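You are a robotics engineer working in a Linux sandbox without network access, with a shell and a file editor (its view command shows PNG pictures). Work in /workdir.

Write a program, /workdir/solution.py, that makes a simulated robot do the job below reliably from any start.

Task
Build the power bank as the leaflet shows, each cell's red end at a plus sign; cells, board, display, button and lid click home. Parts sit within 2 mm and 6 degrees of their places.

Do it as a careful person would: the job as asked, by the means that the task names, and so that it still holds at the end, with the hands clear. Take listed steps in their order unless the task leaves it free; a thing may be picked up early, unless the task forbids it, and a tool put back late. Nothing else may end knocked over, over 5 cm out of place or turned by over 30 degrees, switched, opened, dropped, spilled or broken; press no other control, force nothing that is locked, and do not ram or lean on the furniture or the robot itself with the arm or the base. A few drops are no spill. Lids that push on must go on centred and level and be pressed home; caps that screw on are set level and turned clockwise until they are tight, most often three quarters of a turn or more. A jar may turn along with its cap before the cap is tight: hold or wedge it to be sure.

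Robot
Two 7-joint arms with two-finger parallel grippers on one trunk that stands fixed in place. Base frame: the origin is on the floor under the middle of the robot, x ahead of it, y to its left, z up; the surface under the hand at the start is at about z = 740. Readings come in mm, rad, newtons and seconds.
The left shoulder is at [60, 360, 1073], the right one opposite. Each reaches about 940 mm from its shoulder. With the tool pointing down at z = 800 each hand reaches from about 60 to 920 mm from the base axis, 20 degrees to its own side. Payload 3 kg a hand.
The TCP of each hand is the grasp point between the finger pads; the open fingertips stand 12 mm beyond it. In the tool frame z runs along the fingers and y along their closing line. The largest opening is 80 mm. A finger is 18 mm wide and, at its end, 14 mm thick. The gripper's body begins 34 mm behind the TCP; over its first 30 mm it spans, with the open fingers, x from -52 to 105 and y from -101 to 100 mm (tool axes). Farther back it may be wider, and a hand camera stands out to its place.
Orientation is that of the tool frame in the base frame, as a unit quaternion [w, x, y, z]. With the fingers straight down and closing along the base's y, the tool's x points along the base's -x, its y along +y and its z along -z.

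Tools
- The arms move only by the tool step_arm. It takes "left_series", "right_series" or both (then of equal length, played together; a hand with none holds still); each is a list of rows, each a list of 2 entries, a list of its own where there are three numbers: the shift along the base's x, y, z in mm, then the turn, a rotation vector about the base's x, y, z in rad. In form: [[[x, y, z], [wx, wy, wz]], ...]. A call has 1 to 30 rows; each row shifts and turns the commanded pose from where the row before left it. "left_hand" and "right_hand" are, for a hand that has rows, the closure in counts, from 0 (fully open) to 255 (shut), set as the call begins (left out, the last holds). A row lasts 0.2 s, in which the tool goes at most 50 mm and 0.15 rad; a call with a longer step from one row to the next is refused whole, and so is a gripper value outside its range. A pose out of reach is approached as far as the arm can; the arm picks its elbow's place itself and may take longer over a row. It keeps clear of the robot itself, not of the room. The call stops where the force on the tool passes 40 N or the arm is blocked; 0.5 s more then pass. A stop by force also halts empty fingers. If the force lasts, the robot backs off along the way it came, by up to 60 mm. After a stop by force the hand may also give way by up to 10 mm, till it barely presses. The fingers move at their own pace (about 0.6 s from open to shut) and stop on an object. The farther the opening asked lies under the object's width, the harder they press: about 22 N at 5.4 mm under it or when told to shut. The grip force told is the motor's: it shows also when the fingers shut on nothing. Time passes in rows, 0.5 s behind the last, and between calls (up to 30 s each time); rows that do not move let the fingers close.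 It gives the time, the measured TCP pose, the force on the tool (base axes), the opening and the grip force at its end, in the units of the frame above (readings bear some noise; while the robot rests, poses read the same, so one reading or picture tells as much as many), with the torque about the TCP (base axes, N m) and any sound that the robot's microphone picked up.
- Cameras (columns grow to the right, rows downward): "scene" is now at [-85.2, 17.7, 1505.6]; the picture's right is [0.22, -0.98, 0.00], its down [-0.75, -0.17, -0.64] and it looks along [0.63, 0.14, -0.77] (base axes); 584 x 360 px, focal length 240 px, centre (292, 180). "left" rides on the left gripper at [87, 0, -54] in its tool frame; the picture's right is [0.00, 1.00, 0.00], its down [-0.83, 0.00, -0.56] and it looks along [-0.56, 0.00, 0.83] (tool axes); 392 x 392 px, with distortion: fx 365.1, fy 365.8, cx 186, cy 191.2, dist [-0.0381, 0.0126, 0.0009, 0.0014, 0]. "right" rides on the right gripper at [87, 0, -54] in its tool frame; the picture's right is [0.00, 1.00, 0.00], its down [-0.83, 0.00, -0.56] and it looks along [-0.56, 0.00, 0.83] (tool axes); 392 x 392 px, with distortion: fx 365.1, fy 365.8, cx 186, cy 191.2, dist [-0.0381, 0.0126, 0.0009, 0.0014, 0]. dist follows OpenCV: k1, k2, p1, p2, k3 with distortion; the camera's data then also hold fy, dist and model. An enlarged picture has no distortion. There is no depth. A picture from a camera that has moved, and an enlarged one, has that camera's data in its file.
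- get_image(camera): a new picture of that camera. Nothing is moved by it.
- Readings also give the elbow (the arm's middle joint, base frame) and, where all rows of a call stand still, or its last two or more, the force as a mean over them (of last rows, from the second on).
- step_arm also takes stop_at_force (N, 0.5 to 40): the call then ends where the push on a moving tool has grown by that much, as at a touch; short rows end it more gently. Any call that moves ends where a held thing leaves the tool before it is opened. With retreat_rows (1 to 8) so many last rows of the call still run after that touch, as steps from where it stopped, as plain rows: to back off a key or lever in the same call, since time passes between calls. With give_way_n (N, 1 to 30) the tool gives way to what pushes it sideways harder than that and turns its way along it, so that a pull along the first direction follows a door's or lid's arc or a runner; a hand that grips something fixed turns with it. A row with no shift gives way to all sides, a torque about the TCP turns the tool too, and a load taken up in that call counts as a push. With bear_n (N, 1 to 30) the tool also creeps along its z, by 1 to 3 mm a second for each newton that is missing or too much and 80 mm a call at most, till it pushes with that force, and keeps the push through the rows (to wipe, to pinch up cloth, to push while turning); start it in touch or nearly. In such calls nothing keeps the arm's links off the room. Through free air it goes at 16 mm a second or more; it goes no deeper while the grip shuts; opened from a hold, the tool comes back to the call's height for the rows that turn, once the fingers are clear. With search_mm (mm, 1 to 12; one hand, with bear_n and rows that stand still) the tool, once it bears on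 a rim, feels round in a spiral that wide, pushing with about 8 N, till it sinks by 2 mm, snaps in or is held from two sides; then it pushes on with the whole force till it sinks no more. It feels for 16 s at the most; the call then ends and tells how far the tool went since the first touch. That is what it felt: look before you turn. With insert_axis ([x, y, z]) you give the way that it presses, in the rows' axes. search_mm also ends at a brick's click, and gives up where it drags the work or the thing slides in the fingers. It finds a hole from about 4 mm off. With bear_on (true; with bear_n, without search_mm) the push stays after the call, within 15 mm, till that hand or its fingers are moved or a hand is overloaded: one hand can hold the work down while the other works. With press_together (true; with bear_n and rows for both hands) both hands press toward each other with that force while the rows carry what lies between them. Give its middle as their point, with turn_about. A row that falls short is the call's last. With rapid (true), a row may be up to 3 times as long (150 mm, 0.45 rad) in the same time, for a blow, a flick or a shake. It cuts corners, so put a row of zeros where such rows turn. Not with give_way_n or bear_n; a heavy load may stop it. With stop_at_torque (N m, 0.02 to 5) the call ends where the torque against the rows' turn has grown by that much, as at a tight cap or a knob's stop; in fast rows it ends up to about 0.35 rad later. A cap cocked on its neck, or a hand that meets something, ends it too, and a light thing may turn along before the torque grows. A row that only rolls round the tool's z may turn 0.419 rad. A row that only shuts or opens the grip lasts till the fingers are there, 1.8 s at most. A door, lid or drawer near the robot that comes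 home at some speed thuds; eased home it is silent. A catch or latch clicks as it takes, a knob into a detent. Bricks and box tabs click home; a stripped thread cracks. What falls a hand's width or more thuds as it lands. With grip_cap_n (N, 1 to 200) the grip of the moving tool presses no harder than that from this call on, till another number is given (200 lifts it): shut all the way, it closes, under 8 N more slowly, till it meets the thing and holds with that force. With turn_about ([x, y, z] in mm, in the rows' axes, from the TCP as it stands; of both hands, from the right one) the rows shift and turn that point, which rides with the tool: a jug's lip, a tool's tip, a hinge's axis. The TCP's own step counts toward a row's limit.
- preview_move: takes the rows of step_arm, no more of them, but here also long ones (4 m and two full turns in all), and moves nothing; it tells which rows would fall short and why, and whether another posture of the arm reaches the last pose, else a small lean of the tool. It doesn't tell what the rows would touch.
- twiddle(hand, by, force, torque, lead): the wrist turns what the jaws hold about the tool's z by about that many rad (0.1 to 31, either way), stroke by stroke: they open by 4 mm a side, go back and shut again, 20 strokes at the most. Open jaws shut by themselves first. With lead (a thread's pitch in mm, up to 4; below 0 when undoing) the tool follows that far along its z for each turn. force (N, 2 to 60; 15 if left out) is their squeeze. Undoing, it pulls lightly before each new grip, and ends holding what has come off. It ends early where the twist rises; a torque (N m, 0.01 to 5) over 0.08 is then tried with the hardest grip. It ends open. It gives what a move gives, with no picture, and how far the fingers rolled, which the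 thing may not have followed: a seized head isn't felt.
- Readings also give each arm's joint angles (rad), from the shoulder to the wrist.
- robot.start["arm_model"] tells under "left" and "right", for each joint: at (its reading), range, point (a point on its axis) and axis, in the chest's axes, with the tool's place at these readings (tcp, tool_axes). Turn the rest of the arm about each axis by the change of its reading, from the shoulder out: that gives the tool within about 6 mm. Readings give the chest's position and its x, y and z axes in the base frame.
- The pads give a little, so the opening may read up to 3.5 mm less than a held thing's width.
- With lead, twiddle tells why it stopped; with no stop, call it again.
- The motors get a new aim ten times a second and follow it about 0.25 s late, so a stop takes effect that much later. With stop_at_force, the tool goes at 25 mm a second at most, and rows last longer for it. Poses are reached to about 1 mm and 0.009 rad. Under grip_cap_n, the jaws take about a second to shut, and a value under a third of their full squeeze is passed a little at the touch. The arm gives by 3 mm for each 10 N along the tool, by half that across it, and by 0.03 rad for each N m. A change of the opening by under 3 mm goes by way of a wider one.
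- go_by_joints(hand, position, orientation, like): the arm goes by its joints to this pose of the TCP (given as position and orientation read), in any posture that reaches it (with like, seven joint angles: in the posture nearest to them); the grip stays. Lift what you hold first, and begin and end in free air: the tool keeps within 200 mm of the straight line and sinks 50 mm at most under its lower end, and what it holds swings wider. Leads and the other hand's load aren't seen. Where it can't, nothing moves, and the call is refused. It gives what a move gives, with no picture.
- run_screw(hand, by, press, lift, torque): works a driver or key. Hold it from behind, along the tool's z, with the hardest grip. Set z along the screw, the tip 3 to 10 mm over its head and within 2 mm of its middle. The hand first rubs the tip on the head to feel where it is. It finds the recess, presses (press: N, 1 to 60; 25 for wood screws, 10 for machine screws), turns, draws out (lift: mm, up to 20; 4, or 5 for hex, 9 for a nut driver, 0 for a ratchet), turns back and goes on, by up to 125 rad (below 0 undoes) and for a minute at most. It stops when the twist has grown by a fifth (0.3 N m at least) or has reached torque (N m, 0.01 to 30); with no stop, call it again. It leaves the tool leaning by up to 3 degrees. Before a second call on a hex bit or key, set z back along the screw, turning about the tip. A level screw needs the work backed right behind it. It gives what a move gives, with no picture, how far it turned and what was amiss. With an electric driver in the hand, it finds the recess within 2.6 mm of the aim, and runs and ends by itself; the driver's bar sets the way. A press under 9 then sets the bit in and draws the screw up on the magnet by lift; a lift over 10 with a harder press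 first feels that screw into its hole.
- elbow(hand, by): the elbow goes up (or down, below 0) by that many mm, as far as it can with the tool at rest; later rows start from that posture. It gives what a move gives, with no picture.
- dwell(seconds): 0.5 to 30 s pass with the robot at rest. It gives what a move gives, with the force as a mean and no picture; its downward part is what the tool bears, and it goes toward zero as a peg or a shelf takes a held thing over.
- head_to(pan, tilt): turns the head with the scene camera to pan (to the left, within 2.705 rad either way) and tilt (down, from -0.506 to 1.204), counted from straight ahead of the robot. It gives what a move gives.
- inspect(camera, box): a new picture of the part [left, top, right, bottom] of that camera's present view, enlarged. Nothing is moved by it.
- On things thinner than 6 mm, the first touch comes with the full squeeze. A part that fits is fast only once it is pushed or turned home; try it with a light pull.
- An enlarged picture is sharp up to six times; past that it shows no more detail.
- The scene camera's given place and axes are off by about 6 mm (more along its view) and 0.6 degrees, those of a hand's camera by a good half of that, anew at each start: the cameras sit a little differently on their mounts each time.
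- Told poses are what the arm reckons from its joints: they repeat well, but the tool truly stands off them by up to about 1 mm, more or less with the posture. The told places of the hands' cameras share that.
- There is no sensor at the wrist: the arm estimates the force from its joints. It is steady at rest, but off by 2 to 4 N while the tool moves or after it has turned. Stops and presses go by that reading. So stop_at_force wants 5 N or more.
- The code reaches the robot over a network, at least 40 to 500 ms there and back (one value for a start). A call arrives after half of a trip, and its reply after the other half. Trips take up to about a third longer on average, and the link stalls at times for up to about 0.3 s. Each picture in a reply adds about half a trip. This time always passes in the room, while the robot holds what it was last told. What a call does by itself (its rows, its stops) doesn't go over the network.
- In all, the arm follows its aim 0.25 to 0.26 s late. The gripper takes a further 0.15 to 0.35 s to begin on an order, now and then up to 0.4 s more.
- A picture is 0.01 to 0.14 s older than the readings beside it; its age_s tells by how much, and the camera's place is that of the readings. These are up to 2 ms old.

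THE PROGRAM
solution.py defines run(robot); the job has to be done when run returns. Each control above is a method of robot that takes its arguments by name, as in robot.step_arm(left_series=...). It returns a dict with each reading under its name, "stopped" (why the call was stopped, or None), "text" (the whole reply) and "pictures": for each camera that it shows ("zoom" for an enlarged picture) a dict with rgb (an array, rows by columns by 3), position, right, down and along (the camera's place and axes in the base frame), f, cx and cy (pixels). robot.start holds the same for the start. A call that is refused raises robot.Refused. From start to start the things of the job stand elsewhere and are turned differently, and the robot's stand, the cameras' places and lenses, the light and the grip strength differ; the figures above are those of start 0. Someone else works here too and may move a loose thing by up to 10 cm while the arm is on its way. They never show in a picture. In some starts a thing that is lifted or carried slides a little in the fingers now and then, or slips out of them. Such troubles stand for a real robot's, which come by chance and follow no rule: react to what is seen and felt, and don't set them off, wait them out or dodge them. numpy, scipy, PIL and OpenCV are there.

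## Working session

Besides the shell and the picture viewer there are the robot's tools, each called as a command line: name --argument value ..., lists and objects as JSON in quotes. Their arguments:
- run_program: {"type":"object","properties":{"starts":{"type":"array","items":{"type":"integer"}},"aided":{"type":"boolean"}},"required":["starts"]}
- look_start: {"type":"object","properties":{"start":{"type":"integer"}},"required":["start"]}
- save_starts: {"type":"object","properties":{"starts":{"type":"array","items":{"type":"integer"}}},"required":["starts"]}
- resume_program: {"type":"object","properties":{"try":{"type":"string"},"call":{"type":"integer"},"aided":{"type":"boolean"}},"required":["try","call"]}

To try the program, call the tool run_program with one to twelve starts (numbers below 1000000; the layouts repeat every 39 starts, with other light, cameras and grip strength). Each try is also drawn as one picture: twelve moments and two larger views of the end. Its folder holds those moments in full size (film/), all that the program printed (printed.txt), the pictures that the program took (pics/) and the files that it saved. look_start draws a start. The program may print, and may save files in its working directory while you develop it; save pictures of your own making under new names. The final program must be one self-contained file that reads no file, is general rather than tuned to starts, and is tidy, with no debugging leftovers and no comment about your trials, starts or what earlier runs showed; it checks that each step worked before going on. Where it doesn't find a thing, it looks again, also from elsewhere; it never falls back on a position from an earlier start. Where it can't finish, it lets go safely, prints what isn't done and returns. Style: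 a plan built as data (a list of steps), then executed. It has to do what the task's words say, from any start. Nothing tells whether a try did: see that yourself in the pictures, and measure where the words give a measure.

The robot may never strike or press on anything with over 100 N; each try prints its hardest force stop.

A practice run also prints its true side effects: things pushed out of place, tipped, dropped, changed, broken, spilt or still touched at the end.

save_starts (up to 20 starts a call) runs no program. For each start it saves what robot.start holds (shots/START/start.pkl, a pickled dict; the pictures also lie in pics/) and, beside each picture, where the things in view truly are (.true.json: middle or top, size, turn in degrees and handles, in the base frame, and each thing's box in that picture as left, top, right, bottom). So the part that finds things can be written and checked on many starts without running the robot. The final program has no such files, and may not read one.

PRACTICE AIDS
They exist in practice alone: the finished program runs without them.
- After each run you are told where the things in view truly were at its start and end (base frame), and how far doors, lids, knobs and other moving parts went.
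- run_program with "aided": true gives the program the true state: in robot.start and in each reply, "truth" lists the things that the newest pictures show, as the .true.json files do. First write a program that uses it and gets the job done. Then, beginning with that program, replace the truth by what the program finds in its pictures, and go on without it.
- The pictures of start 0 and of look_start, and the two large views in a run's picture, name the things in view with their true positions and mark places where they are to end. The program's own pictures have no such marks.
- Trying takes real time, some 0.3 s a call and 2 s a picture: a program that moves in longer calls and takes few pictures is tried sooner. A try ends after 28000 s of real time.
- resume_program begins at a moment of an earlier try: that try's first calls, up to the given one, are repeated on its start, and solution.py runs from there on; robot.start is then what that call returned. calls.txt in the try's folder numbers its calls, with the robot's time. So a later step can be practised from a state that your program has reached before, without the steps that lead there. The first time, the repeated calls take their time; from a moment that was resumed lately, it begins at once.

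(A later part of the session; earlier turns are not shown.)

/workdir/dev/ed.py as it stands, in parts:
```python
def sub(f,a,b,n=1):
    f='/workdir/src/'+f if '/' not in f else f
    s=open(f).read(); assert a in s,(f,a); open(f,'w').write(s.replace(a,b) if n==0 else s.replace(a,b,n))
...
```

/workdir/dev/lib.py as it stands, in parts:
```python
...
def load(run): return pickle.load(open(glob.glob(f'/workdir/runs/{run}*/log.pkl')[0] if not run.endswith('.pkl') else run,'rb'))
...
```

```bash
cd /workdir && cat src/60_builder*
```

```text
# ---------------------------------------------------------------- doing the work

class Mishap(Exception):
    """Something went otherwise than planned; the builder looks again and tries anew."""


class Held(NamedTuple):
    kind: Kind
    grip: Grip
    origin: np.ndarray
    inside: np.ndarray      # the part's pose in the tool frame


class Builder:
    ASIDES = (0, 0, 30, -30, 0, 55, -55, 30, -30)
    CARRY = TABLE + 36.0
    HOVER = 28.0
    STATIONS = {"right": [(x, -60) for x in (390, 545, 700)] + [(x, -290) for x in (700, 545, 390)],
                "left": [(x, 170) for x in (390, 545, 700)] + [(x, 400) for x in (700, 545, 390)]}

    def __init__(self, robot):
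        self.heard = set()
        self.hands = [Hand(robot, name, self.heard) for name in ("right", "left")]
        self.hand = self.hands[1]
        self.scene = Scene(self.hands)
        self.held = None
        self.aside = 0.0
        self.popped = False
        self.left_as_found = False

    # ---- moving

    def travel(self, goal, **options):
        """Up, across and down to the goal, keeping away from the leaflets."""
        hand, bench = self.hand, self.scene.bench
        outline = gripper_points(WIDEST)
        if self.held:
            outline = np.r_[outline, self.held.kind.corners(self.held.inside)]
        ends = [shifted(T, max(0, self.CARRY - apply(T, outline)[:, 2].min()) * UP) for T in (hand.aim, goal)]
        way = [ends[0], ends[1], goal]
        if bench:
            radius = np.linalg.norm(outline[:, :2], axis=1).max()
            limit = bench.nearest_foot(ends[0][1, 3], ends[1][1, 3], radius) - radius
            if angle_between(*ends) > 8 or distance(*ends) > 150:
                way[1:1] = [shifted(T, [min(0, limit - T[0, 3]), 0, 0]) for T in ends]
        way = [b for a, b in zip([hand.aim] + way, way) if distance(a, b) > 0.1 or angle_between(a, b) > 0.1]
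        if not hand.move(*way, **options):
            raise Mishap(f"the {hand.name} hand stopped on its way: {hand.reading['stopped']}")
        if options.get("rest", 4) and (distance(hand.T, goal) > 6 or angle_between(hand.T, goal) > 4):
            self.scene.failed.append((hand, goal))
            raise Mishap(f"the {hand.name} hand falls short")

    def park(self):
        self.travel(tool_pose(self.hand.parking, 0), opening=WIDEST)
        self.hand.tuck_elbow()

    def use(self, hand):
        if hand is not self.hand:
            self.park()
            self.hand = hand

    # ---- looking

    def survey(self, heading=0.0):
        """Looks over the whole table with both hands."""
        views = []
        for hand in sorted(self.hands, key=lambda h: h is self.hand):
            self.use(hand)
            for x, y in self.STATIONS[hand.name]:
                if not hand.move(tool_pose((x, y, 937), heading), opening=WIDEST):
                    raise Mishap("the arm was stopped while looking round")
                if hand.correction is None:
                    hand.calibrate()
                views.append(read_colours(hand.look()))
        self.scene.bench = Bench(views)
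        self.scene.seen = {kind: [] for kind in KINDS}
        for view in views:
            self.scene.note(view)

    def overlook(self, point, aside=0.0):
        """Brings a camera over this point, a hand's length away, and notes what lies there."""
        self.use(min(self.hands, key=lambda h: h.span(point) - 80 * (h is self.hand and h.span(point) < 780)))
        hand = self.hand
        heading = 0.6 * hand.bearing(point) + aside
        place = np.r_[point[:2], TABLE + 140] - about_z(heading) @ [45, 0, 0]
        place[:2] -= unit(place[:2] - hand.shoulder[:2]) * (hand.span(place) - np.clip(hand.span(place), hand.NEAREST + 25, hand.REACH - 25))
        place[0] = min(place[0], self.scene.bench.nearest_foot(place[1], place[1], 110) - 45)
        self.travel(tool_pose(place, heading), opening=WIDEST)
        hand.tuck_elbow()
        view = read_colours(hand.look())
        self.scene.note(view)
        return view

    def confirm(self, kind, sighting):
        """The exact pose of a sighting, if an enlarged picture shows that kind's edges there."""
        scene, guess = self.scene, sighting.T
        view = self.hand.look(kind.corners(guess), 9)
        shape, others = scene.shape_of(kind), scene.hiders(kind, guess)

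        def settle(T, tilt):
            found = fit(shape, T, view, view.doubt(T, 1.5 + 0.012 * kind.size, 7, (tilt, tilt, min(250 / kind.size, 7))), others)
            return fit(shape, kind.tidy(found.T), view, view.doubt(found.T, 0.7, 3, (tilt / 2, tilt / 2, 2)), others)

        tilts = [(0.5, 0), (4, 0.07)] + [(12, 0.12)] * (kind in scene.upset)
        unclear = kind in (CASE, LID) or len(kind.rests) > 1 and scene.may_be_toppled(kind, guess)
        fits = [max(((settle(T, tilt), cost) for tilt, cost in tilts), key=lambda f: f[0].support - f[1])[0]
                for T in (kind.ways_to_lie(guess, view.eye) if unclear else [guess])]
        sure = [f for f in fits if f.support > 0.45 and f.support * sighting.support > 0.25]
        return Fit(kind.tidy(max(sure, key=lambda f: f.evidence).T), sighting.support) if sure else None

    def locate(self, kind, cost=lambda T: 0):
        """Finds a part of this kind, a cheap one if there are several; looks round anew and from other sides if need be."""
        scene = self.scene
        for again, aside in enumerate((self.aside, 35, -35)):
            if again:
                scene.upset.add(kind)
                self.survey(aside / 2)
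            dismissed = []
            for _ in range(4):
                sightings = [s for s in scene.seen[kind] if all(distance(s.T, T) > 20 for T in dismissed)]
                if not sightings:
                    break
                guess = max(sightings, key=lambda s: min(s.support, 0.7) - 0.01 * cost(s.T))
                wide = self.overlook(kind.middle(guess.T), aside)
                near = [s for s in scene.seen[kind] if wide.shows(kind.corners(s.T))]
                for sighting in sorted(near, key=lambda s: distance(s.T, guess.T) / 100 - s.support)[:2]:
                    found = self.confirm(kind, sighting)
                    scene.forget(kind, sighting.T)
                    if found:
                        scene.seen[kind].insert(0, found)
                        return found.T
                    dismissed.append(sighting.T)
                if not near:
                    dismissed.append(guess.T)
        raise Mishap(f"no {kind.name} is to be seen")

    def see_case(self, view, others=()):
        """Takes the case's pose anew from a close view; returns whether it shows there."""
        scene = self.scene
        for size in (1.5, 4.5):
            found = fit(scene.assembly, scene.case, view, doubt((size, size, 1.2), (0.1, 0.1, 0.6 * size)), others)
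            if found.support > 0.48:
                scene.case = found.T
                return True
        return False

    def hover(self, tools, look_at):
        """Brings the handier empty hand to one of these poses in the case's frame, and looks at these points there."""
        scene = self.scene
        hand, tool = min(product(self.hands, [scene.case @ T for T in tools]), key=lambda way: scene.effort(*way, 50, []))
        self.use(hand)
        self.travel(tool, opening=50)
        return hand.look(look_at, 8)

    def see_held(self, view):
        """Takes the held part's pose in the fingers anew from a close view."""
        kind, guess = self.held.kind, view.tool @ self.held.inside
        unsure = doubt((1.2, 0.3, 1.2), (0.7, min(6.0, 300 / kind.size), 0.7), view.tool)
        found = max((fit(kind.shape, guess, view, unsure * size) for size in (1, 3)), key=lambda f: f.support - 0.02 * distance(f.T, guess))
        if found.support < 0.33:
            raise Mishap(f"the {kind.name} does not show between the fingers")
        self.held = self.held._replace(inside=inverse(view.tool) @ kind.tidy(found.T))
        return found.T

    # ---- handling

    def pick(self, kind, P, choice):
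        """Looks at the part once more from close by, takes it and lifts it."""
        self.use(choice.hand)
        hand, grip, shape = self.hand, choice.grip, self.scene.shape_of(kind)
        self.travel(shifted(P @ grip.G, 30 * UP), opening=choice.opening)
        view = hand.look(kind.corners(P), 8)
        unsure = doubt((1.5, 1.5, 2), (1.5, 2.5 if kind.size < 100 else 1, min(2, 100 / kind.size)), P)
        found = max((fit(shape, P, view, unsure * size, self.scene.hiders(kind, P)) for size in (1, 2.5)), key=lambda f: f.support)
        if found.support < 0.48:
            raise Mishap(f"the {kind.name} is not where it was")
        P = kind.tidy(found.T)
        tool = P @ grip.G
        self.scene.failed.append((hand, tool))
        hand.move(shifted(tool, 22 * UP), stride=10, rest=1)
        if not hand.move(tool, stride=4, stop_at_force=9) and distance(hand.T, tool) > 2:
            hand.rise(30)
            raise Mishap(f"the fingers met something on their way to the {kind.name}")
        hand.set_opening(0)
        if not -4.5 < hand.opening - grip.width < 2.5:
            hand.set_opening(choice.opening)
            hand.rise(30)
            raise Mishap(f"the fingers did not close on the {kind.name} as they should")
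        self.scene.failed.pop()
        self.scene.forget(kind, P)
        self.held = Held(kind, grip, P, inverse(hand.T) @ P)
        self.left_as_found = False
        hand.rise(20, stride=8, rest=0)
        self.heard.clear()

    def carry(self, goal):
        """Brings the held part to this pose."""
        self.travel(goal @ inverse(self.held.inside), stride=30)
        if self.hand.opening < 0.5 * self.held.grip.width - 1.2:
            raise Mishap(f"the {self.held.kind.name} left the fingers")

    def lower(self, goal):
        """Lowers the held part to this pose without turning it; returns the height that it stopped short by."""
        hand, kind = self.hand, self.held.kind
        end = kind.middle(goal) - (hand.T @ self.held.inside)[:3, :3] @ kind.shape.middle() - hand.T[:3, :3] @ self.held.inside[:3, 3]
        if hand.slide(end + 8 * UP, stride=3, rest=2, stop_at_force=7):
            hand.slide(end, stride=1.5, stop_at_force=7)
        return hand.T[2, 3] - end[2]

    def let_go(self, place):
        self.hand.set_opening(min(self.held.grip.width + 6, WIDEST))
        self.scene.seen[self.held.kind].insert(0, Fit(place, 1.0))
        self.held = None
        self.hand.rise(28)

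    def put_down(self, goal):
        """Sets the held part on the table at this pose."""
        self.carry(shifted(goal, 25 * UP))
        self.lower(goal)
        self.let_go(goal)

    def pull(self, kind, P, choice):
        """Sets the shut fingers behind a part and draws it along the table."""
        if choice.cost == np.inf:
            raise Mishap(f"no hand can reach the {kind.name}")
        self.use(choice.hand)
        hand, tool = self.hand, P @ choice.grip.G
        self.travel(shifted(tool, 25 * UP), opening=0)
        if hand.move(tool, stride=3, stop_at_force=7):
            hand.move(choice.goal @ choice.grip.G, stride=3, stop_at_force=9)
            hand.slide(hand.aim[:3, 3] + 4 * unit(P[:3, 3] - choice.goal[:3, 3]), rest=1)
        else:
            self.scene.failed.append((hand, tool))
        hand.rise(30)

    def align(self, step, goal_in_case, beyond):
        """Holds the part over its place, as the camera shows both."""
        hand, scene, kind = self.hand, self.scene, step.kind
        lift = self.HOVER - kind.corners(goal_in_case)[:, 2].min()
        for _ in range(3):
            hover = shifted(scene.case @ goal_in_case, lift * UP)
            aside = -step.peek * (hover @ inverse(self.held.inside))[:3, 0]
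            self.carry(shifted(hover, aside))
            view = hand.look(np.r_[kind.corners(hand.T @ self.held.inside), scene.surroundings(step)], 12)
            part = self.see_held(view)
            if not self.see_case(view, [(kind.shape, part)]):
                scene.case = None
                raise Mishap("the case is not where it was")
            wanted = shifted(scene.case @ goal_in_case, lift * UP)
            if distance(shifted(wanted, aside), part) < 3 and angle_between(wanted, part) < 3:
                break
        hand.move(shifted(wanted, -beyond * hand.aim[:3, 0]) @ inverse(self.held.inside), stride=8)

    def set_in(self, step, goal_in_case):
        """Lowers the held part into its place and lets it go; tries a little before and beyond it where it lands on a rim."""
        hand, scene = self.hand, self.scene
        for beyond in (0, 0, 0.8, -0.8):
            self.align(step, goal_in_case, beyond)
            goal = scene.case @ goal_in_case
            height = scene.release_height(step, goal @ inverse(self.held.inside), self.held.grip.width)
            if height is None:
                break
            if self.lower(shifted(goal, height * UP - beyond * hand.aim[:3, 0])) < 1.5 or "snap" in self.heard:
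                return self.let_go(goal)
            hand.rise(15)
        scene.failed.append((hand, hand.aim))
        raise Mishap(f"the {step.kind.name} does not go into its place")

    def offset_of(self, step, height):
        """How the part lies off its place, as a close picture shows it."""
        scene, kind = self.scene, step.kind
        view = self.hand.look(scene.surroundings(step), 8)
        guess = shifted(scene.case @ step.homes()[0], height * UP)
        found = fit(kind.shape, guess, view, doubt((1, 1, 1.5), min(3, 200 / kind.size)), [(scene.assembly, scene.case)])
        self.see_case(view, [(kind.shape, found.T)])
        return scene.offset(step, found)

    def press(self, points, force):
        """Presses on these points of the case's frame with shut fingers, and comes back."""
        hand, start = self.hand, self.hand.aim
        hand.set_opening(0)
        for end in apply(self.scene.case, points) + FINGERTIP * UP:
            hand.slide(end + 11 * UP, stride=15, rest=1)
            if force:
                hand.slide(end - (4 + 0.3 * force) * UP, stride=1.5, stop_at_force=force)
            elif hand.slide(end + 4 * UP, stride=1.5, stop_at_force=6):
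                for height in np.arange(3.5, -6, -0.5):
                    if "snap" not in self.heard:
                        hand.slide(end + height * UP, rest=2)
            hand.slide(end + 14 * UP, stride=8, rest=0)
        hand.move(start, stride=10, opening=50)
        self.popped |= "pop" in self.heard

    def finish(self, step):
        """Presses the part home, till it has clicked if it is one that clicks, and sees that it sits in its place."""
        name = step.kind.name
        offset = self.offset_of(step, step.rests)
        if "snap" not in self.heard and not offset.within(3, step.rests + 4, 12):
            raise Mishap(f"the {name} lies askew")
        if step.clicks or not offset.within(1.8, 1.5, 5):
            for force in step.forces:
                self.press(np.add(step.presses, step.home), force)
                if "snap" in self.heard:
                    break
            offset = self.offset_of(step, 0)
        if step.clicks and "snap" not in self.heard:
            raise Mishap(f"the {name} does not click home")
        if not (offset.within(3, 4, 6) or offset.support < 0.6 if step.clicks else offset.within(1.8, 1.8, 5.5)):
            raise Mishap(f"the {name} does not sit in its place")

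    def refasten(self):
        """Presses on the charging board's edge, since a push on what sits on the board can pop it loose."""
        scene = self.scene
        tools = [tool_pose(np.add(BOARD_EDGE, 48 * UP), heading) for heading in ACROSS]
        if not self.see_case(self.hover(tools, apply(scene.case, lattice([(40, 92), (-25, 25), (0, 20)], 60)))):
            scene.case = None
            raise Mishap("the case is not where it was")
        self.heard.clear()
        self.popped = False
        self.press([BOARD_EDGE], 12)

    # ---- the plan

    def shift(self, kind, P, choice):
        """Brings a part elsewhere on the table as chosen, or else pulls it nearer."""
        if choice.cost < np.inf:
            self.pick(kind, P, choice)
            self.put_down(choice.goal)
        else:
            self.pull(kind, P, self.scene.pull(kind, P))

    def settle_case(self):
        """Finds the case and, if it lies awkwardly, moves it to where the hands can work on it."""
        scene = self.scene
        for _ in range(4):
            scene.case = self.locate(CASE)
            propped = apply(scene.case, CASE.shape.corners()[::2])[:, 2].max() > TABLE + 4
            now = scene.unhandiness(CASE, scene.case, scene.case) + 8 * propped
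            choice = scene.case_move(now) if now > 2.5 else NO_WAY
            if choice.cost > 25 and now < 15:
                return
            P, scene.case = scene.case, None
            self.shift(CASE, P, choice)
        raise Mishap("the case cannot be brought within reach")

    def lies_in_place(self, step, P):
        """Whether the part at P has come to lie in its place already; a hand then stands over it."""
        scene = self.scene
        if self.left_as_found and "snap" not in self.heard or not scene.offset(step, Fit(P, 1)).within(7, step.rests + 9, 15):
            return False
        tools = [shifted(home @ grip.G, 32 * UP) for home in step.homes() for grip in step.kind.setting]
        self.see_case(self.hover(tools, scene.surroundings(step)), [(step.kind.shape, P)])
        self.left_as_found = "snap" in self.heard or self.offset_of(step, step.rests).within(2.5, step.rests + 3, 8)
        return self.left_as_found

    def place(self, step):
        """Finds a part for this step and sets it into its place; moves it or stands it up first where need be."""
        scene, kind = self.scene, step.kind
        for _ in range(7):
            P = self.locate(kind, lambda T: -9 if scene.on_case(kind, T) else min(scene.direct(step, T, T).cost, 9))
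            if self.lies_in_place(step, P):
                return
            direct = scene.direct(step, P, P)
            detour = scene.detour(step, P) if direct.cost > 9 else NO_WAY
            if direct.cost < detour.cost + 9:
                self.pick(kind, P, direct)
                return self.set_in(step, inverse(scene.case) @ direct.goal)
            self.shift(kind, P, detour)
        raise Mishap(f"no hand can bring the {kind.name} to the case")

    def do(self, step):
        """One try at what is left to do of a step."""
        scene = self.scene
        if scene.bench is None:
            self.survey()
        if scene.case is None:
            self.settle_case()
        if step not in scene.seated:
            self.place(step)
            self.finish(step)
            scene.seat(step)
            self.heard.clear()
        if self.popped and step.forces is GENTLE:
            self.refasten()

    def recover(self):
        """Frees the hand after a mishap. What it still holds is set down; what it has lost is looked for."""
        hand, held = self.hand, self.held
        self.scene.upset.add(held.kind)
        hand.play([STILL] * 3)
        for goal in self.scene.resting_places(hand, held):
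            if hand.opening > 1.5:
                with suppress(Mishap):
                    return self.put_down(goal)
        if hand.opening > 1.5:
            hand.slide(np.r_[hand.aim[:2, 3], TABLE + FINGERTIP + 2], stride=4, stop_at_force=7)
        last = hand.T @ held.inside
        self.let_go(last)
        with suppress(Mishap):
            self.overlook(held.kind.middle(last))

    def carry_out(self, step):
        """Tries a step several times, looking from another side each time; returns whether it is done."""
        for tries, self.aside in enumerate(self.ASIDES, 1):
            try:
                self.do(step)
                return True
            except (Mishap, self.hand.robot.Refused) as mishap:
                print(f"{step.title}: {mishap}")
                self.scene.upset.add(step.kind)
                if self.held:
                    self.recover()
                if tries % 4 == 0:
                    self.scene.bench = None
        return False

    def build(self):
        """Works through the plan and clears the hands; returns the steps that are not done."""
        done = len(list(takewhile(self.carry_out, PLAN)))
        with suppress(Mishap):
            self.park()
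        return PLAN[done:]


def run(robot):
    left = Builder(robot).build()
    print("Not done: " + ", ".join(step.title for step in left) if left else "The power bank is built.")
```

```bash
cd /workdir && cat dev/debug.py dev/exp9.py && cat dev/show.py dev/lib.py dev/ed.py | head -120; ls runs | tail -20
```

```text
# ---------------------------------------------------------------- development hooks
import pickle, traceback, sys, time
LOG=[]; OUT=[]; STATE={'truth':{}}
def fmt(x):
    if isinstance(x,np.ndarray): return '['+' '.join(f'{v:.2f}' if abs(v)<100 else f'{v:.1f}' for v in x.ravel())+']'
    if isinstance(x,(float,np.floating)): return f'{x:.2f}'
    if isinstance(x,(tuple,list)): return '('+' '.join(fmt(v) for v in x)+')'
    return str(x)
def say(*a): OUT.append(' '.join(fmt(x) for x in a))
def six(T):
    R=about_z(-yaw_of(T))@T[:3,:3]; return np.r_[T[:3,3],np.degrees(rotvec(R))[:2],yaw_of(T)]
def err6(T): return np.r_[T[:3,3],np.degrees(rotvec(T))]
def name_of(shape):
    for k in KINDS:
        if k.shape is shape: return k.name
    return 'case' if len(shape.blocks)>10 else 'fingers'
_fit=fit
def fit(shape,guess,view,columns,others=()):
    f=_fit(shape,guess,view,columns,others); who=sys._getframe(1).f_code.co_name
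    if who=='<genexpr>': who=sys._getframe(2).f_code.co_name
    if not hasattr(view,'idx'): view.idx=-1
    else: LOG[view.idx]['fits'].append(dict(who=who,name=name_of(shape),guess=guess,columns=columns,T=f.T,support=f.support,others=[(name_of(s),T) for s,T in others]))
    say(f'    fit#{view.idx} {who} {name_of(shape)} s={f.support:.2f} e={f.evidence:.0f}',six(f.T),'d',np.r_[apply(f.T,shape.middle())-apply(guess,shape.middle()),angle_between(f.T,guess)]); return f
_look=Hand.look
def look(self,*a,**k):
    v=_look(self,*a,**k); v.idx=len(LOG); b=STATE['b']
    LOG.append(dict(pic=dict(rgb=v.rgb,f=v.f,cx=v.centre[0],cy=v.centre[1],position=v.T[:3,3],right=v.T[:3,0],down=v.T[:3,1],along=v.T[:3,2]),tool=v.tool,opening=self.opening,hand=self.name,who=sys._getframe(1).f_code.co_name,fits=[],seated=sum(1 for _ in STATE['seated']),truth=STATE.get('last')))
    return v
Hand.look=look
_play=Hand.play
def play(self,rows,opening=None,**o):
    r=_play(self,rows,opening,**o); t=self.reading
    extra=[l for l in t['text'].split('\n') if l and not l.startswith(('left_','right_','chest','head','time','truth','hardest','stops so'))]; STATE.setdefault('elbow',[]).append((self.side,t['time'],*self.T[:3,3],*self.read('elbow'),self.read('joint angles')[2]))
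    if extra or t['stopped'] or 'stop_at_force' in o: say('      play t=%.0f'%t['time'],self.T[:3,3],'aim',self.aim[:3,3],'F',self.read('contact_force'),'w',self.opening,(t['stopped'] or '')[:60],[e[:90] for e in extra])
    return r
Hand.play=play
def trace(cls,name,show):
    f=getattr(cls,name)
    def g(self,*a,**k):
        try: r=f(self,*a,**k)
        except Mishap as m:
            if not getattr(m,'told',0): say('  !!',name,m); m.told=1
            raise
        show(self,r,*a); return r
    setattr(cls,name,g)
_do=Builder.do
def do(self,step): say('=====',step.title,'t=%.0f'%self.hand.reading['time']); return _do(self,step)
Builder.do=do
trace(Hand,'calibrate',lambda s,r: say('  calib',s.name,None if s.correction is None else err6(s.correction)))
trace(Builder,'survey',lambda s,r,*a: say('  survey',*[f"{k.name}:"+','.join(f'{x.support:.2f}@{x.T[0,3]:.0f}/{x.T[1,3]:.0f}' for x in v[:s.scene.loose[k]+1]) for k,v in s.scene.seen.items() if v]))
trace(Builder,'confirm',lambda s,r,k,*a: say('  confirm',k.name,r and (r.support,'rest',k.rest(r.T).degrees,k.middle(r.T),six(r.T@inverse(k.rest(r.T).T))[3:])))
trace(Builder,'pick',lambda s,r,k,P,c: say('  picked',k.name,c.hand.name,'cost',c.cost,'w',s.hand.opening,'twist',s.hand.twist(s.hand.T)))
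trace(Builder,'see_held',lambda s,r,v: say('  inhand',err6(s.held.grip.G@s.held.inside)))
trace(Builder,'refasten',lambda s,r: say('  refastened'))
trace(Builder,'align',lambda s,r,st,g,b: say('  aligned',err6(inverse(s.scene.case@g)@s.hand.T@s.held.inside)))
trace(Builder,'lower',lambda s,r,g: say('  lowered',err6(inverse(g)@s.hand.T@s.held.inside)))
trace(Scene,'release_height',lambda s,r,*a: say('  release at',r))
trace(Builder,'offset_of',lambda s,r,*a: say('  offset',r,s.hand.heard))
trace(Builder,'press',lambda s,r,*a: say('  pressed',a[1],s.hand.heard))
trace(Builder,'shift',lambda s,r,k,P,c: say('  shifted',k.name,c.cost,c.goal is not None and (c.goal[:3,3],'rest',k.rest(c.goal).degrees,'leans',[np.degrees(np.arccos(-(T@c.grip.G)[2,2])) for T in (P,c.goal)])))
trace(Builder,'pull',lambda s,r,k,P,c: say('  pulled',k.name,c.cost,six(c.goal)))
trace(Builder,'finish',lambda *a: 0)
trace(Builder,'carry',lambda *a: 0)
trace(Builder,'place',lambda *a: 0)
trace(Builder,'lies_in_place',lambda s,r,*a: r and say('  lies in place'))
trace(Builder,'locate',lambda *a: 0)
trace(Builder,'travel',lambda *a: 0)
trace(Builder,'settle_case',lambda s,r: say('  case at',six(s.scene.case)))
trace(Builder,'set_in',lambda *a: 0)
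trace(Scene,'seat',lambda s,r,st: STATE['seated'].append(st.title))
_survey=Builder.survey
def survey(self,*a):
    _survey(self,*a); sc=self.scene
    if 'bench' not in STATE: STATE['bench']=1; STATE['left']=sc.bench.left; pickle.dump((sc.bench.__dict__,{k.name:[(x.T,x.support) for x in v] for k,v in sc.seen.items()}),open('bench.pkl','wb'))
Builder.survey=survey
class Spy:
    def __init__(s,r): s.r=r
    def __getattr__(s,n):
        f=getattr(s.r,n)
        if not callable(f) or n=='Refused': return f
        def g(**k):
            r=f(**k)
            if isinstance(r,dict) and r.get('truth'): STATE['last']=r['truth']
            return r
        return g
def run(robot):
    for n in ('left','right'): robot.start.setdefault('pictures',{}).setdefault(n,dict(rgb=np.zeros((392,392,3)),f=365,cx=190,cy=190))
    b=STATE['b']=Builder(Spy(robot)); STATE['seated']=[]
    try: b.build()
    except Exception: say(traceback.format_exc()); print(traceback.format_exc()[-600:])
    finally:
        E=np.array(STATE['elbow']); np.save('elbow.npy',E); print('seated',len(STATE['seated']),'t=%.0f'%b.hand.reading['time'],'wall-elbow %.0f'%(STATE['left']+150-E[E[:,0]>0,6].max()),'back %.0f'%E[:,5].min())
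        pickle.dump(LOG,open('log.pkl','wb')); open('trace.txt','w').write('\n'.join(OUT))
PLAN[:]=[PLAN[k] for k in (0,8,9,5,6,7)]
# show.py RUN cols size idx... (idx ending in r = raw)
import sys; sys.path.insert(0,'/workdir/dev')
from lib import *
ims=[]; L=load(sys.argv[1])
for a in sys.argv[4:]:
    if '_' in a: L=load(a); continue
    ims.append(drawn(L[int(a.rstrip('r'))],a,not a.endswith('r')))
sheet(ims,int(sys.argv[2]),size=int(sys.argv[3]))
import sys,pickle,glob
src='\n'.join(open(f).read() for f in sorted(glob.glob('/workdir/src/*.py')))
exec(src)
np.set_printoptions(precision=2,suppress=True,linewidth=200)
def sheet(ims,cols,out='/workdir/tmp/v.png',size=392):
    ims=[cv2.resize(i,(size,int(size*i.shape[0]/i.shape[1])),interpolation=cv2.INTER_AREA) for i in ims]
    h=max(i.shape[0] for i in ims); rows=(len(ims)+cols-1)//cols
    M=np.zeros((rows*h,cols*size,3),np.uint8)
    for k,i in enumerate(ims): M[k//cols*h:k//cols*h+i.shape[0],k%cols*size:(k%cols+1)*size]=i
    cv2.imwrite(out,M)
def load(run): return pickle.load(open(glob.glob(f'/workdir/runs/{run}*/log.pkl')[0] if not run.endswith('.pkl') else run,'rb'))
def view_of(e):
    v=View(e['pic']); v.tool=e['tool']; v.hiders=[(finger_shape(e['opening']),v.tool)] if e['who']!='calibrate' else []; return v
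_A={}
def shape_for(name,e):
    if name=='fingers': return finger_shape(e['opening'])
    if name!='case': return [k for k in KINDS if k.name==name][0].shape
    n=e['seated']
    if n not in _A:
        A=CASE.shape
        for st in PLAN[:n]: A=A.with_part(st.kind.shape,pose(p=st.home))
        _A[n]=A
    return _A[n]
def six(T):
    R=about_z(-yaw_of(T))@T[:3,:3]; return np.r_[T[:3,3],np.degrees(rotvec(R))[:2],yaw_of(T)]
def err6(T): return np.r_[T[:3,3],np.degrees(rotvec(T))]
def draw(v,items,k=2,tag=''):
    im=cv2.resize(v.rgb[...,::-1],None,fx=k,fy=k,interpolation=cv2.INTER_CUBIC)
    for (S,T,oth),col in zip(items,((0,255,255),(255,0,255),(255,255,0),(0,128,255))):
        for a,b in (Probes(v,S,T,oth).pixels+.5)*k-.5: cv2.line(im,tuple(np.int32(a*16)),tuple(np.int32(b*16)),col,1,cv2.LINE_AA,4)
    cv2.putText(im,tag,(5,25),0,.8,(0,255,255),2); return im
def drawn(e,tag='',fits=True):
    last={f['name']:f for f in e['fits']} if fits else {}
    return draw(view_of(e),[(shape_for(n,e),f['T'],[(shape_for(a,e),T) for a,T in f['others']]) for n,f in last.items()],tag=tag+' '+e['who']+' '+' '.join(f"{f['support']:.2f}" for f in last.values()))
def sub(f,a,b,n=1):
    f='/workdir/src/'+f if '/' not in f else f
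    s=open(f).read(); assert a in s,(f,a); open(f,'w').write(s.replace(a,b) if n==0 else s.replace(a,b,n))
def between(f,a,b,new):
    f='/workdir/src/'+f if '/' not in f else f
    s=open(f).read(); i=s.index(a); j=s.index(b,i) if b else len(s); open(f,'w').write(s[:i]+new+s[j:])
021_start8
022_start18
023_start18
024_start18
025_start18
026_start10
026_start12
026_start14
026_start16
026_start29
026_start32
026_start35
026_start5
027_start32
028_start32
029_start18
030_start14
031_start18
032_start18
033_start18
```

```bash
cd /workdir && python3 - <<'P'
import sys; sys.path.insert(0,'dev')
from ed import *
sub('/workdir/dev/debug.py',"if l and not l.startswith(","if l and 'joints allow' not in l and not l.startswith(")
P
grep -v "fit#\|joints allow\|release at\|force on the tool changed" runs/033_start18/trace.txt | grep -v "play.*()$" | cut -c1-200 | head -150
```

```text
===== contact bridge t=204
  calib right [-0.53 -1.95 -4.57 0.00 -0.06 0.08]
  calib left [-3.42 0.75 -0.89 -0.00 -0.17 0.25]
  survey case:0.87@561/104,0.62@917/275 port plate:0.64@550/192,0.41@333/471 charging board:0.72@474/-9 contact bridge:0.70@498/-72,0.42@648/-369 torch plate:0.46@486/81,0.40@489/101 display:0.75@887/
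  confirm case (0.83 rest 0 [558.4 103.8 747.5] [0.10 -0.18 -81.57])
  case at [558.5 103.8 740.3 0.10 -0.18 -81.57]
  confirm contact bridge None
  confirm contact bridge (0.63 rest 0 [643.8 -385.9 771.8] [0.89 -7.00 0.52])
  !! pick the contact bridge is not where it was
===== contact bridge t=278
  confirm contact bridge None
  confirm contact bridge None
  survey case:0.77@562/103,0.53@554/160 port plate:0.44@548/191,0.41@482/-5 charging board:0.73@474/-10 contact bridge:0.87@499/-75,0.70@635/-387 torch plate:0.45@484/82,0.43@474/72 display:0.45@459/-
  confirm contact bridge None
  confirm contact bridge None
  confirm contact bridge (0.86 rest 90 [506.4 -68.76 741.1] [-0.12 -0.11 34.80])
  pulled contact bridge 2.03 [466.9 -96.20 741.1 -36.64 84.35 -12.05]
  shifted contact bridge inf False
  confirm contact bridge (0.90 rest 90 [478.6 -88.26 740.8] [-0.80 -8.71 34.62])
  pulled contact bridge 2.24 [439.1 -115.5 739.6 -4.30 81.20 29.36]
  shifted contact bridge inf False
  confirm contact bridge (0.90 rest 90 [442.0 -99.16 741.2] [-0.10 -8.75 34.15])
  !! pick the fingers met something on their way to the contact bridge
===== contact bridge t=405
  confirm contact bridge (0.87 rest 90 [442.4 -98.82 741.0] [-0.11 -0.15 34.23])
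  pulled contact bridge 2.00 [402.7 -125.9 741.0 -28.95 86.41 -2.70]
  shifted contact bridge inf False
  confirm contact bridge (0.90 rest 90 [408.3 -109.1 738.5] [-1.79 -3.43 -144.7])
  !! pull no hand can reach the contact bridge
===== contact bridge t=438
  confirm contact bridge (0.97 rest 90 [409.0 -110.9 738.6] [1.72 -2.97 -146.8])
  !! pull no hand can reach the contact bridge
===== contact bridge t=447
  survey case:0.81@560/96,0.63@884/-401 port plate:0.63@543/191,0.50@532/188 charging board:0.72@474/-10 contact bridge:0.99@414/-107,0.46@393/-105 torch plate:0.44@484/83 display:0.71@888/-430,0.40@4
  confirm contact bridge (0.90 rest 90 [407.1 -110.7 741.6] [-0.14 -0.09 34.08])
  pulled contact bridge 2.00 [367.2 -137.7 741.5 -45.47 81.29 -24.22]
  shifted contact bridge inf False
  confirm contact bridge (0.95 rest 90 [376.1 -130.2 741.3] [-0.31 -8.81 33.77])
  picked contact bridge right cost 8.90 w 39.60 twist -47.12
  lowered [-0.39 0.39 -0.13 -0.09 -0.04 0.01]
  shifted contact bridge 8.90 ([522.2 -50.09 741.8] rest 90 leans (1.23 10.00))
  confirm contact bridge (0.84 rest 90 [531.8 -47.74 740.7] [0.02 0.15 15.57])
  !! pull no hand can reach the contact bridge
===== contact bridge t=557
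  confirm contact bridge (0.87 rest 90 [530.7 -46.84 740.5] [-0.04 -0.18 15.19])
  !! pull no hand can reach the contact bridge
===== contact bridge t=566
  confirm contact bridge (0.93 rest 90 [530.5 -48.39 739.5] [-0.46 0.00 15.01])
  !! pull no hand can reach the contact bridge
===== contact bridge t=577
  confirm contact bridge (0.83 rest 90 [531.6 -45.91 738.5] [-1.71 -3.53 -163.6])
  !! pull no hand can reach the contact bridge
===== contact bridge t=587
  survey case:0.86@562/104,0.64@885/-402 port plate:0.66@548/191,0.40@352/-23 charging board:0.71@474/-10 contact bridge:0.90@522/-49,0.42@647/-370 torch plate:0.45@484/83,0.34@469/98 display:0.74@887
  confirm contact bridge (0.89 rest 90 [529.3 -47.66 741.9] [0.21 -0.04 15.36])
  picked contact bridge right cost 4.85 w 39.60 twist -63.11
  lowered [0.32 0.48 1.01 0.10 -0.04 0.11]
  shifted contact bridge 4.85 ([528.6 -47.84 740.2] rest 0 leans (49.96 34.95))
  confirm contact bridge (0.83 rest 0 [529.2 -47.48 747.2] [0.04 -0.02 15.96])
  picked contact bridge right cost 0.03 w 40.00 twist -63.18
  inhand [-0.21 -0.02 0.25 -0.11 2.60 0.33]
  aligned [0.29 0.06 26.61 0.09 -0.08 0.14]
  lowered [0.29 -0.37 -0.19 0.09 -0.08 0.14]
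  offset (0.25 0.36 0.81 0.79) set()
===== torch plate t=709
  confirm torch plate None
  confirm torch plate None
  survey case:0.76@563/104,0.36@885/-403 port plate:0.46@543/190,0.38@480/-6 charging board:0.69@473/-10,0.61@463/-15 torch plate:0.70@494/95 display:0.44@452/-356,0.43@459/-390 button:0.92@551/250,0.
  confirm torch plate (0.57 rest 90 [488.1 89.85 741.6] [0.08 0.27 49.25])
  pulled torch plate 2.28 [451.9 109.1 741.7 118.5 17.49 -147.6]
  shifted torch plate inf False
  confirm torch plate (0.68 rest 90 [484.4 90.77 746.8] [-2.64 2.47 -130.0])
  !! pick the fingers met something on their way to the torch plate
===== torch plate t=807
  confirm torch plate (0.70 rest 90 [484.1 90.85 747.0] [-2.64 2.09 -129.9])
  !! pick the fingers met something on their way to the torch plate
===== torch plate t=832
  confirm torch plate (0.59 rest 90 [487.9 89.81 741.8] [0.15 0.23 49.21])
  pulled torch plate 2.66 [451.7 109.1 741.8 108.9 31.84 -163.5]
  shifted torch plate inf False
  confirm torch plate (0.61 rest 90 [488.1 89.84 741.9] [0.12 0.24 49.20])
  pulled torch plate 2.70 [456.1 52.73 741.9 113.4 25.58 -156.4]
  shifted torch plate inf False
  confirm torch plate (0.60 rest 90 [487.8 89.80 741.8] [0.15 0.24 49.20])
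  pulled torch plate 2.73 [451.6 109.1 741.9 109.8 30.62 -162.1]
  shifted torch plate inf False
  confirm torch plate (0.60 rest 90 [488.0 89.59 741.6] [0.13 0.25 49.17])
  pulled torch plate 3.07 [455.9 52.49 741.7 112.6 26.68 -157.6]
  shifted torch plate inf False
  confirm torch plate (0.59 rest 90 [488.1 89.76 741.6] [0.13 0.24 49.21])
  pulled torch plate 3.08 [456.1 52.66 741.6 112.1 27.45 -158.4]
  shifted torch plate inf False
  confirm torch plate (0.74 rest 90 [466.8 66.74 743.9] [-2.46 4.94 -130.3])
  !! pick the fingers met something on their way to the torch plate
===== torch plate t=991
  confirm torch plate (0.73 rest 90 [468.6 66.55 740.4] [0.01 0.02 48.86])
  !! pull no hand can reach the torch plate
===== torch plate t=1000
  survey case:0.80@560/104,0.39@878/-399 port plate:0.64@550/192,0.43@462/-6 charging board:0.69@469/-11 torch plate:0.57@463/59,0.34@478/37 display:0.73@887/-430,0.44@460/-345 button:0.79@414/269,0.3
  confirm torch plate (0.62 rest 90 [468.9 66.93 740.5] [0.04 0.06 48.84])
  !! pull no hand can reach the torch plate
===== torch plate t=1059
  confirm torch plate (0.64 rest 90 [468.8 67.06 740.9] [-0.30 0.22 48.71])
  pulled torch plate 33.03 [432.8 86.61 741.0 -95.35 47.87 -77.67]
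  shifted torch plate inf False
  confirm torch plate (0.64 rest 90 [463.2 71.77 741.3] [-0.16 0.25 49.04])
  pulled torch plate 2.69 [431.1 34.75 741.4 -109.2 31.47 -98.66]
  shifted torch plate inf False
  confirm torch plate (0.61 rest 90 [444.9 39.53 741.3] [0.01 0.33 49.45])
  pulled torch plate 2.71 [413.1 2.28 741.4 126.6 2.26 -132.6]
  shifted torch plate inf False
  confirm torch plate None
  survey case:0.74@559/104 port plate:0.47@546/190,0.41@464/-14 charging board:0.73@474/-10 torch plate:0.67@435/12,0.31@410/-4 display:0.44@458/-346,0.44@455/-388 button:0.91@551/249,0.91@503/62
  confirm torch plate (0.55 rest 90 [427.9 5.03 741.3] [0.03 0.19 50.12])
  pulled torch plate 2.74 [396.4 -32.59 741.4 122.9 9.43 -138.7]
  shifted torch plate inf False
  confirm torch plate (0.49 rest 90 [410.5 -25.66 740.7] [0.01 0.06 50.44])
  !! pull no hand can reach the torch plate
===== torch plate t=1235
  confirm torch plate (0.51 rest 90 [409.8 -26.56 741.9] [0.29 0.28 49.90])
  pulled torch plate 2.26 [373.4 -7.70 741.9 100.1 42.76 -176.6]
  shifted torch plate inf False
  confirm torch plate None
  survey case:0.77@563/103,0.37@912/283 port plate:0.45@542/190,0.42@553/123 charging board:0.74@473/-10 torch plate:0.87@389/3,0.71@381/-9 display:0.47@459/-350,0.46@458/-368 button:0.89@551/249,0.67
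  confirm torch plate (0.59 rest 90 [382.2 -3.47 742.5] [0.40 0.17 55.06])
  !! pick the fingers met something on their way to the torch plate
===== torch plate t=1348
  confirm torch plate (0.57 rest 90 [382.3 -3.30 742.5] [0.44 0.20 54.92])
  !! pick the fingers met something on their way to the torch plate
===== torch plate t=1375
  survey case:0.85@560/105,0.34@887/-410 port plate:0.64@542/190,0.43@334/265 charging board:0.72@474/-9 torch plate:0.88@390/3,0.34@371/-12 display:0.74@887/-430,0.43@460/-344 button:0.95@503/63,0.79
  confirm torch plate (0.54 rest 90 [382.7 -4.66 742.8] [0.42 0.20 54.77])
  !! pick the fingers met something on their way to the torch plate
```

```bash
cd /workdir && grep -n -B4 "fingers met" runs/033_start18/trace.txt | grep -v settle | cut -c1-230 | head -40; ls runs/033_start18; python3 - <<'P'
import sys; sys.path.insert(0,'dev')
from lib import *
L=load('033_start18')
print([(i,e['who']) for i,e in enumerate(L) if e['who'] in('pick',)])
P
```

```text
196-    fit#45 pick contact bridge s=0.92 e=89 [434.3 -102.2 741.1 11.79 89.05 49.21] d [-0.95 1.51 -0.06 8.37]
197-      play t=400 [441.7 -96.01 775.7] aim [442.1 -96.92 775.3] F [1.10 -0.60 -0.60] w 54.00  (left joints allow a turn about the tool's z of: [2.443, -4.363])
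198-      play t=402 [441.7 -96.91 757.2] aim [441.7 -96.91 757.2] F [0.30 0.40 -0.10] w 54.00 stopped in row 7 (left hand): the force on the tool changed  (left joints allow a turn about the tool's z of: [2.443, -4.363] stopped i
199-      play t=405 [442.1 -96.01 786.9] aim [441.7 -96.91 787.2] F [-0.80 2.00 -1.60] w 54.00  (left joints allow a turn about the tool's z of: [2.443, -4.363])
200:  !! pick the fingers met something on their way to the contact bridge
--
686-    fit#116 pick torch plate s=0.80 e=76 [493.8 96.92 741.7 -109.7 31.27 81.34] d [3.56 -0.67 -5.17 3.01]
687-      play t=803 [487.6 90.23 774.6] aim [487.9 89.96 773.9] F [-0.40 1.00 -0.90] w 53.60  (left joints allow a turn about the tool's z of: [2.618, -4.538])
688-      play t=804 [487.9 90.73 765.4] aim [487.9 90.73 765.4] F [-2.60 -0.50 2.70] w 53.60 stopped in row 6 (left hand): the force on the tool changed  (left joints allow a turn about the tool's z of: [2.618, -4.538] stopped in
689-      play t=807 [487.5 90.43 794.7] aim [487.9 90.73 795.4] F [0.20 0.00 -0.30] w 53.60  (left joints allow a turn about the tool's z of: [2.618, -4.538])
690:  !! pick the fingers met something on their way to the torch plate
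--
721-    fit#119 pick torch plate s=0.70 e=62 [494.9 95.96 741.8 24.42 87.00 -99.79] d [4.92 -1.72 -5.15 4.06]
722-      play t=828 [489.5 89.39 774.4] aim [488.9 89.06 774.3] F [-2.30 2.80 -0.30] w 53.60  (right joints allow a turn about the tool's z of: [2.618, -4.189])
723-      play t=830 [489.3 89.89 765.3] aim [489.3 89.89 765.3] F [-0.30 -1.50 1.00] w 53.60 stopped in row 6 (right hand): the force on the tool changed (right joints allow a turn about the tool's z of: [2.618, -4.189] stopped i
724-      play t=832 [489.2 89.19 795.2] aim [489.3 89.89 795.3] F [-0.80 -1.30 -0.20] w 53.60  (right joints allow a turn about the tool's z of: [2.618, -4.189])
725:  !! pick the fingers met something on their way to the torch plate
--
920-    fit#132 pick torch plate s=0.67 e=57 [475.2 72.95 741.8 88.72 54.27 -14.45] d [2.45 -0.59 -2.18 5.63]
921-      play t=987 [470.4 66.20 775.8] aim [470.1 67.11 775.4] F [-0.50 -0.80 1.10] w 54.00  (right joints allow a turn about the tool's z of: [2.618, -4.189])
922-      play t=989 [470.3 67.00 767.1] aim [470.3 67.00 767.1] F [0.90 -0.60 1.70] w 54.00 stopped in row 5 (right hand): the force on the tool changed (right joints allow a turn about the tool's z of: [2.618, -4.189] stopped in
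923-      play t=991 [470.6 67.30 796.8] aim [470.3 67.00 797.1] F [0.10 0.70 0.60] w 54.00  (right joints allow a turn about the tool's z of: [2.618, -4.189])
924:  !! pick the fingers met something on their way to the torch plate
--
1305-    fit#191 pick torch plate s=0.91 e=93 [377.2 -10.25 741.7 16.95 87.87 76.20] d [0.30 0.58 -0.65 1.14]
1306-      play t=1345 [381.8 -3.30 775.0] aim [382.4 -3.06 774.2] F [0.40 -0.90 -1.80] w 54.00  (left joints allow a turn about the tool's z of: [3.142, -4.189])
1307-      play t=1346 [382.3 -3.50 765.5] aim [382.3 -3.50 765.5] F [0.30 -1.70 -0.30] w 54.00 stopped in row 5 (left hand): the force on the tool changed  (left joints allow a turn about the tool's z of: [3.142, -4.189] stopped 
1308-      play t=1348 [382.2 -3.20 795.1] aim [382.3 -3.50 795.5] F [-0.50 0.60 -1.10] w 54.00  (left joints allow a turn about the tool's z of: [3.142, -4.189])
1309:  !! pick the fingers met something on their way to the torch plate
--
1340-    fit#194 pick torch plate s=0.85 e=78 [378.0 -11.50 741.9 -114.5 24.40 -100.9] d [0.85 -0.83 -0.78 0.94]
1341-      play t=1371 [382.3 -3.69 773.4] aim [383.2 -4.02 774.1] F [0.70 -0.80 1.20] w 53.60  (right joints allow a turn about the tool's z of: [2.967, -4.363])
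1342-      play t=1373 [382.4 -3.89 766.0] aim [382.4 -3.89 766.0] F [-0.80 -0.50 1.20] w 53.60 stopped in row 5 (right hand): the force on the tool changed (right joints allow a turn about the tool's z of: [2.967, -4.363] stopped
1343-      play t=1375 [382.6 -4.19 795.7] aim [382.4 -3.89 796.0] F [-0.60 0.50 -1.80] w 53.60  (right joints allow a turn about the tool's z of: [2.967, -4.363])
1344:  !! pick the fingers met something on their way to the torch plate
--
1390-    fit#209 pick torch plate s=0.84 e=76 [377.4 -10.15 741.5 -92.92 50.36 -67.76] d [-0.08 1.88 -1.33 1.04]
1391-      play t=1443 [382.5 -2.32 774.5] aim [382.5 -2.72 773.9] F [-1.70 0.00 1.50] w 54.00  (left joints allow a turn about the tool's z of: [6.283, -1.047])
1392-      play t=1445 [382.9 -2.52 765.9] aim [382.9 -2.52 765.9] F [1.90 -0.50 1.60] w 54.00 stopped in row 5 (left hand): the force on the tool changed  (left joints allow a turn about the tool's z of: [6.283, -1.047] stopped i
1393-      play t=1447 [383.3 -2.52 795.5] aim [382.9 -2.52 795.9] F [2.00 -0.10 -0.30] w 54.00  (left joints allow a turn about the tool's z of: [6.283, -1.047])
bench.pkl
calls.txt
elbow.npy
film
film.png
log.pkl
pics
printed.txt
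solution.py
trace.txt
[(20, 'pick'), (45, 'pick'), (68, 'pick'), (91, 'pick'), (94, 'pick'), (116, 'pick'), (119, 'pick'), (132, 'pick'), (191, 'pick'), (194, 'pick'), (209, 'pick')]
```

```bash
cd /workdir && python3 dev/show.py 033_start18 3 400 45 116 132 191 189r 20
```

```text
(no output)
```

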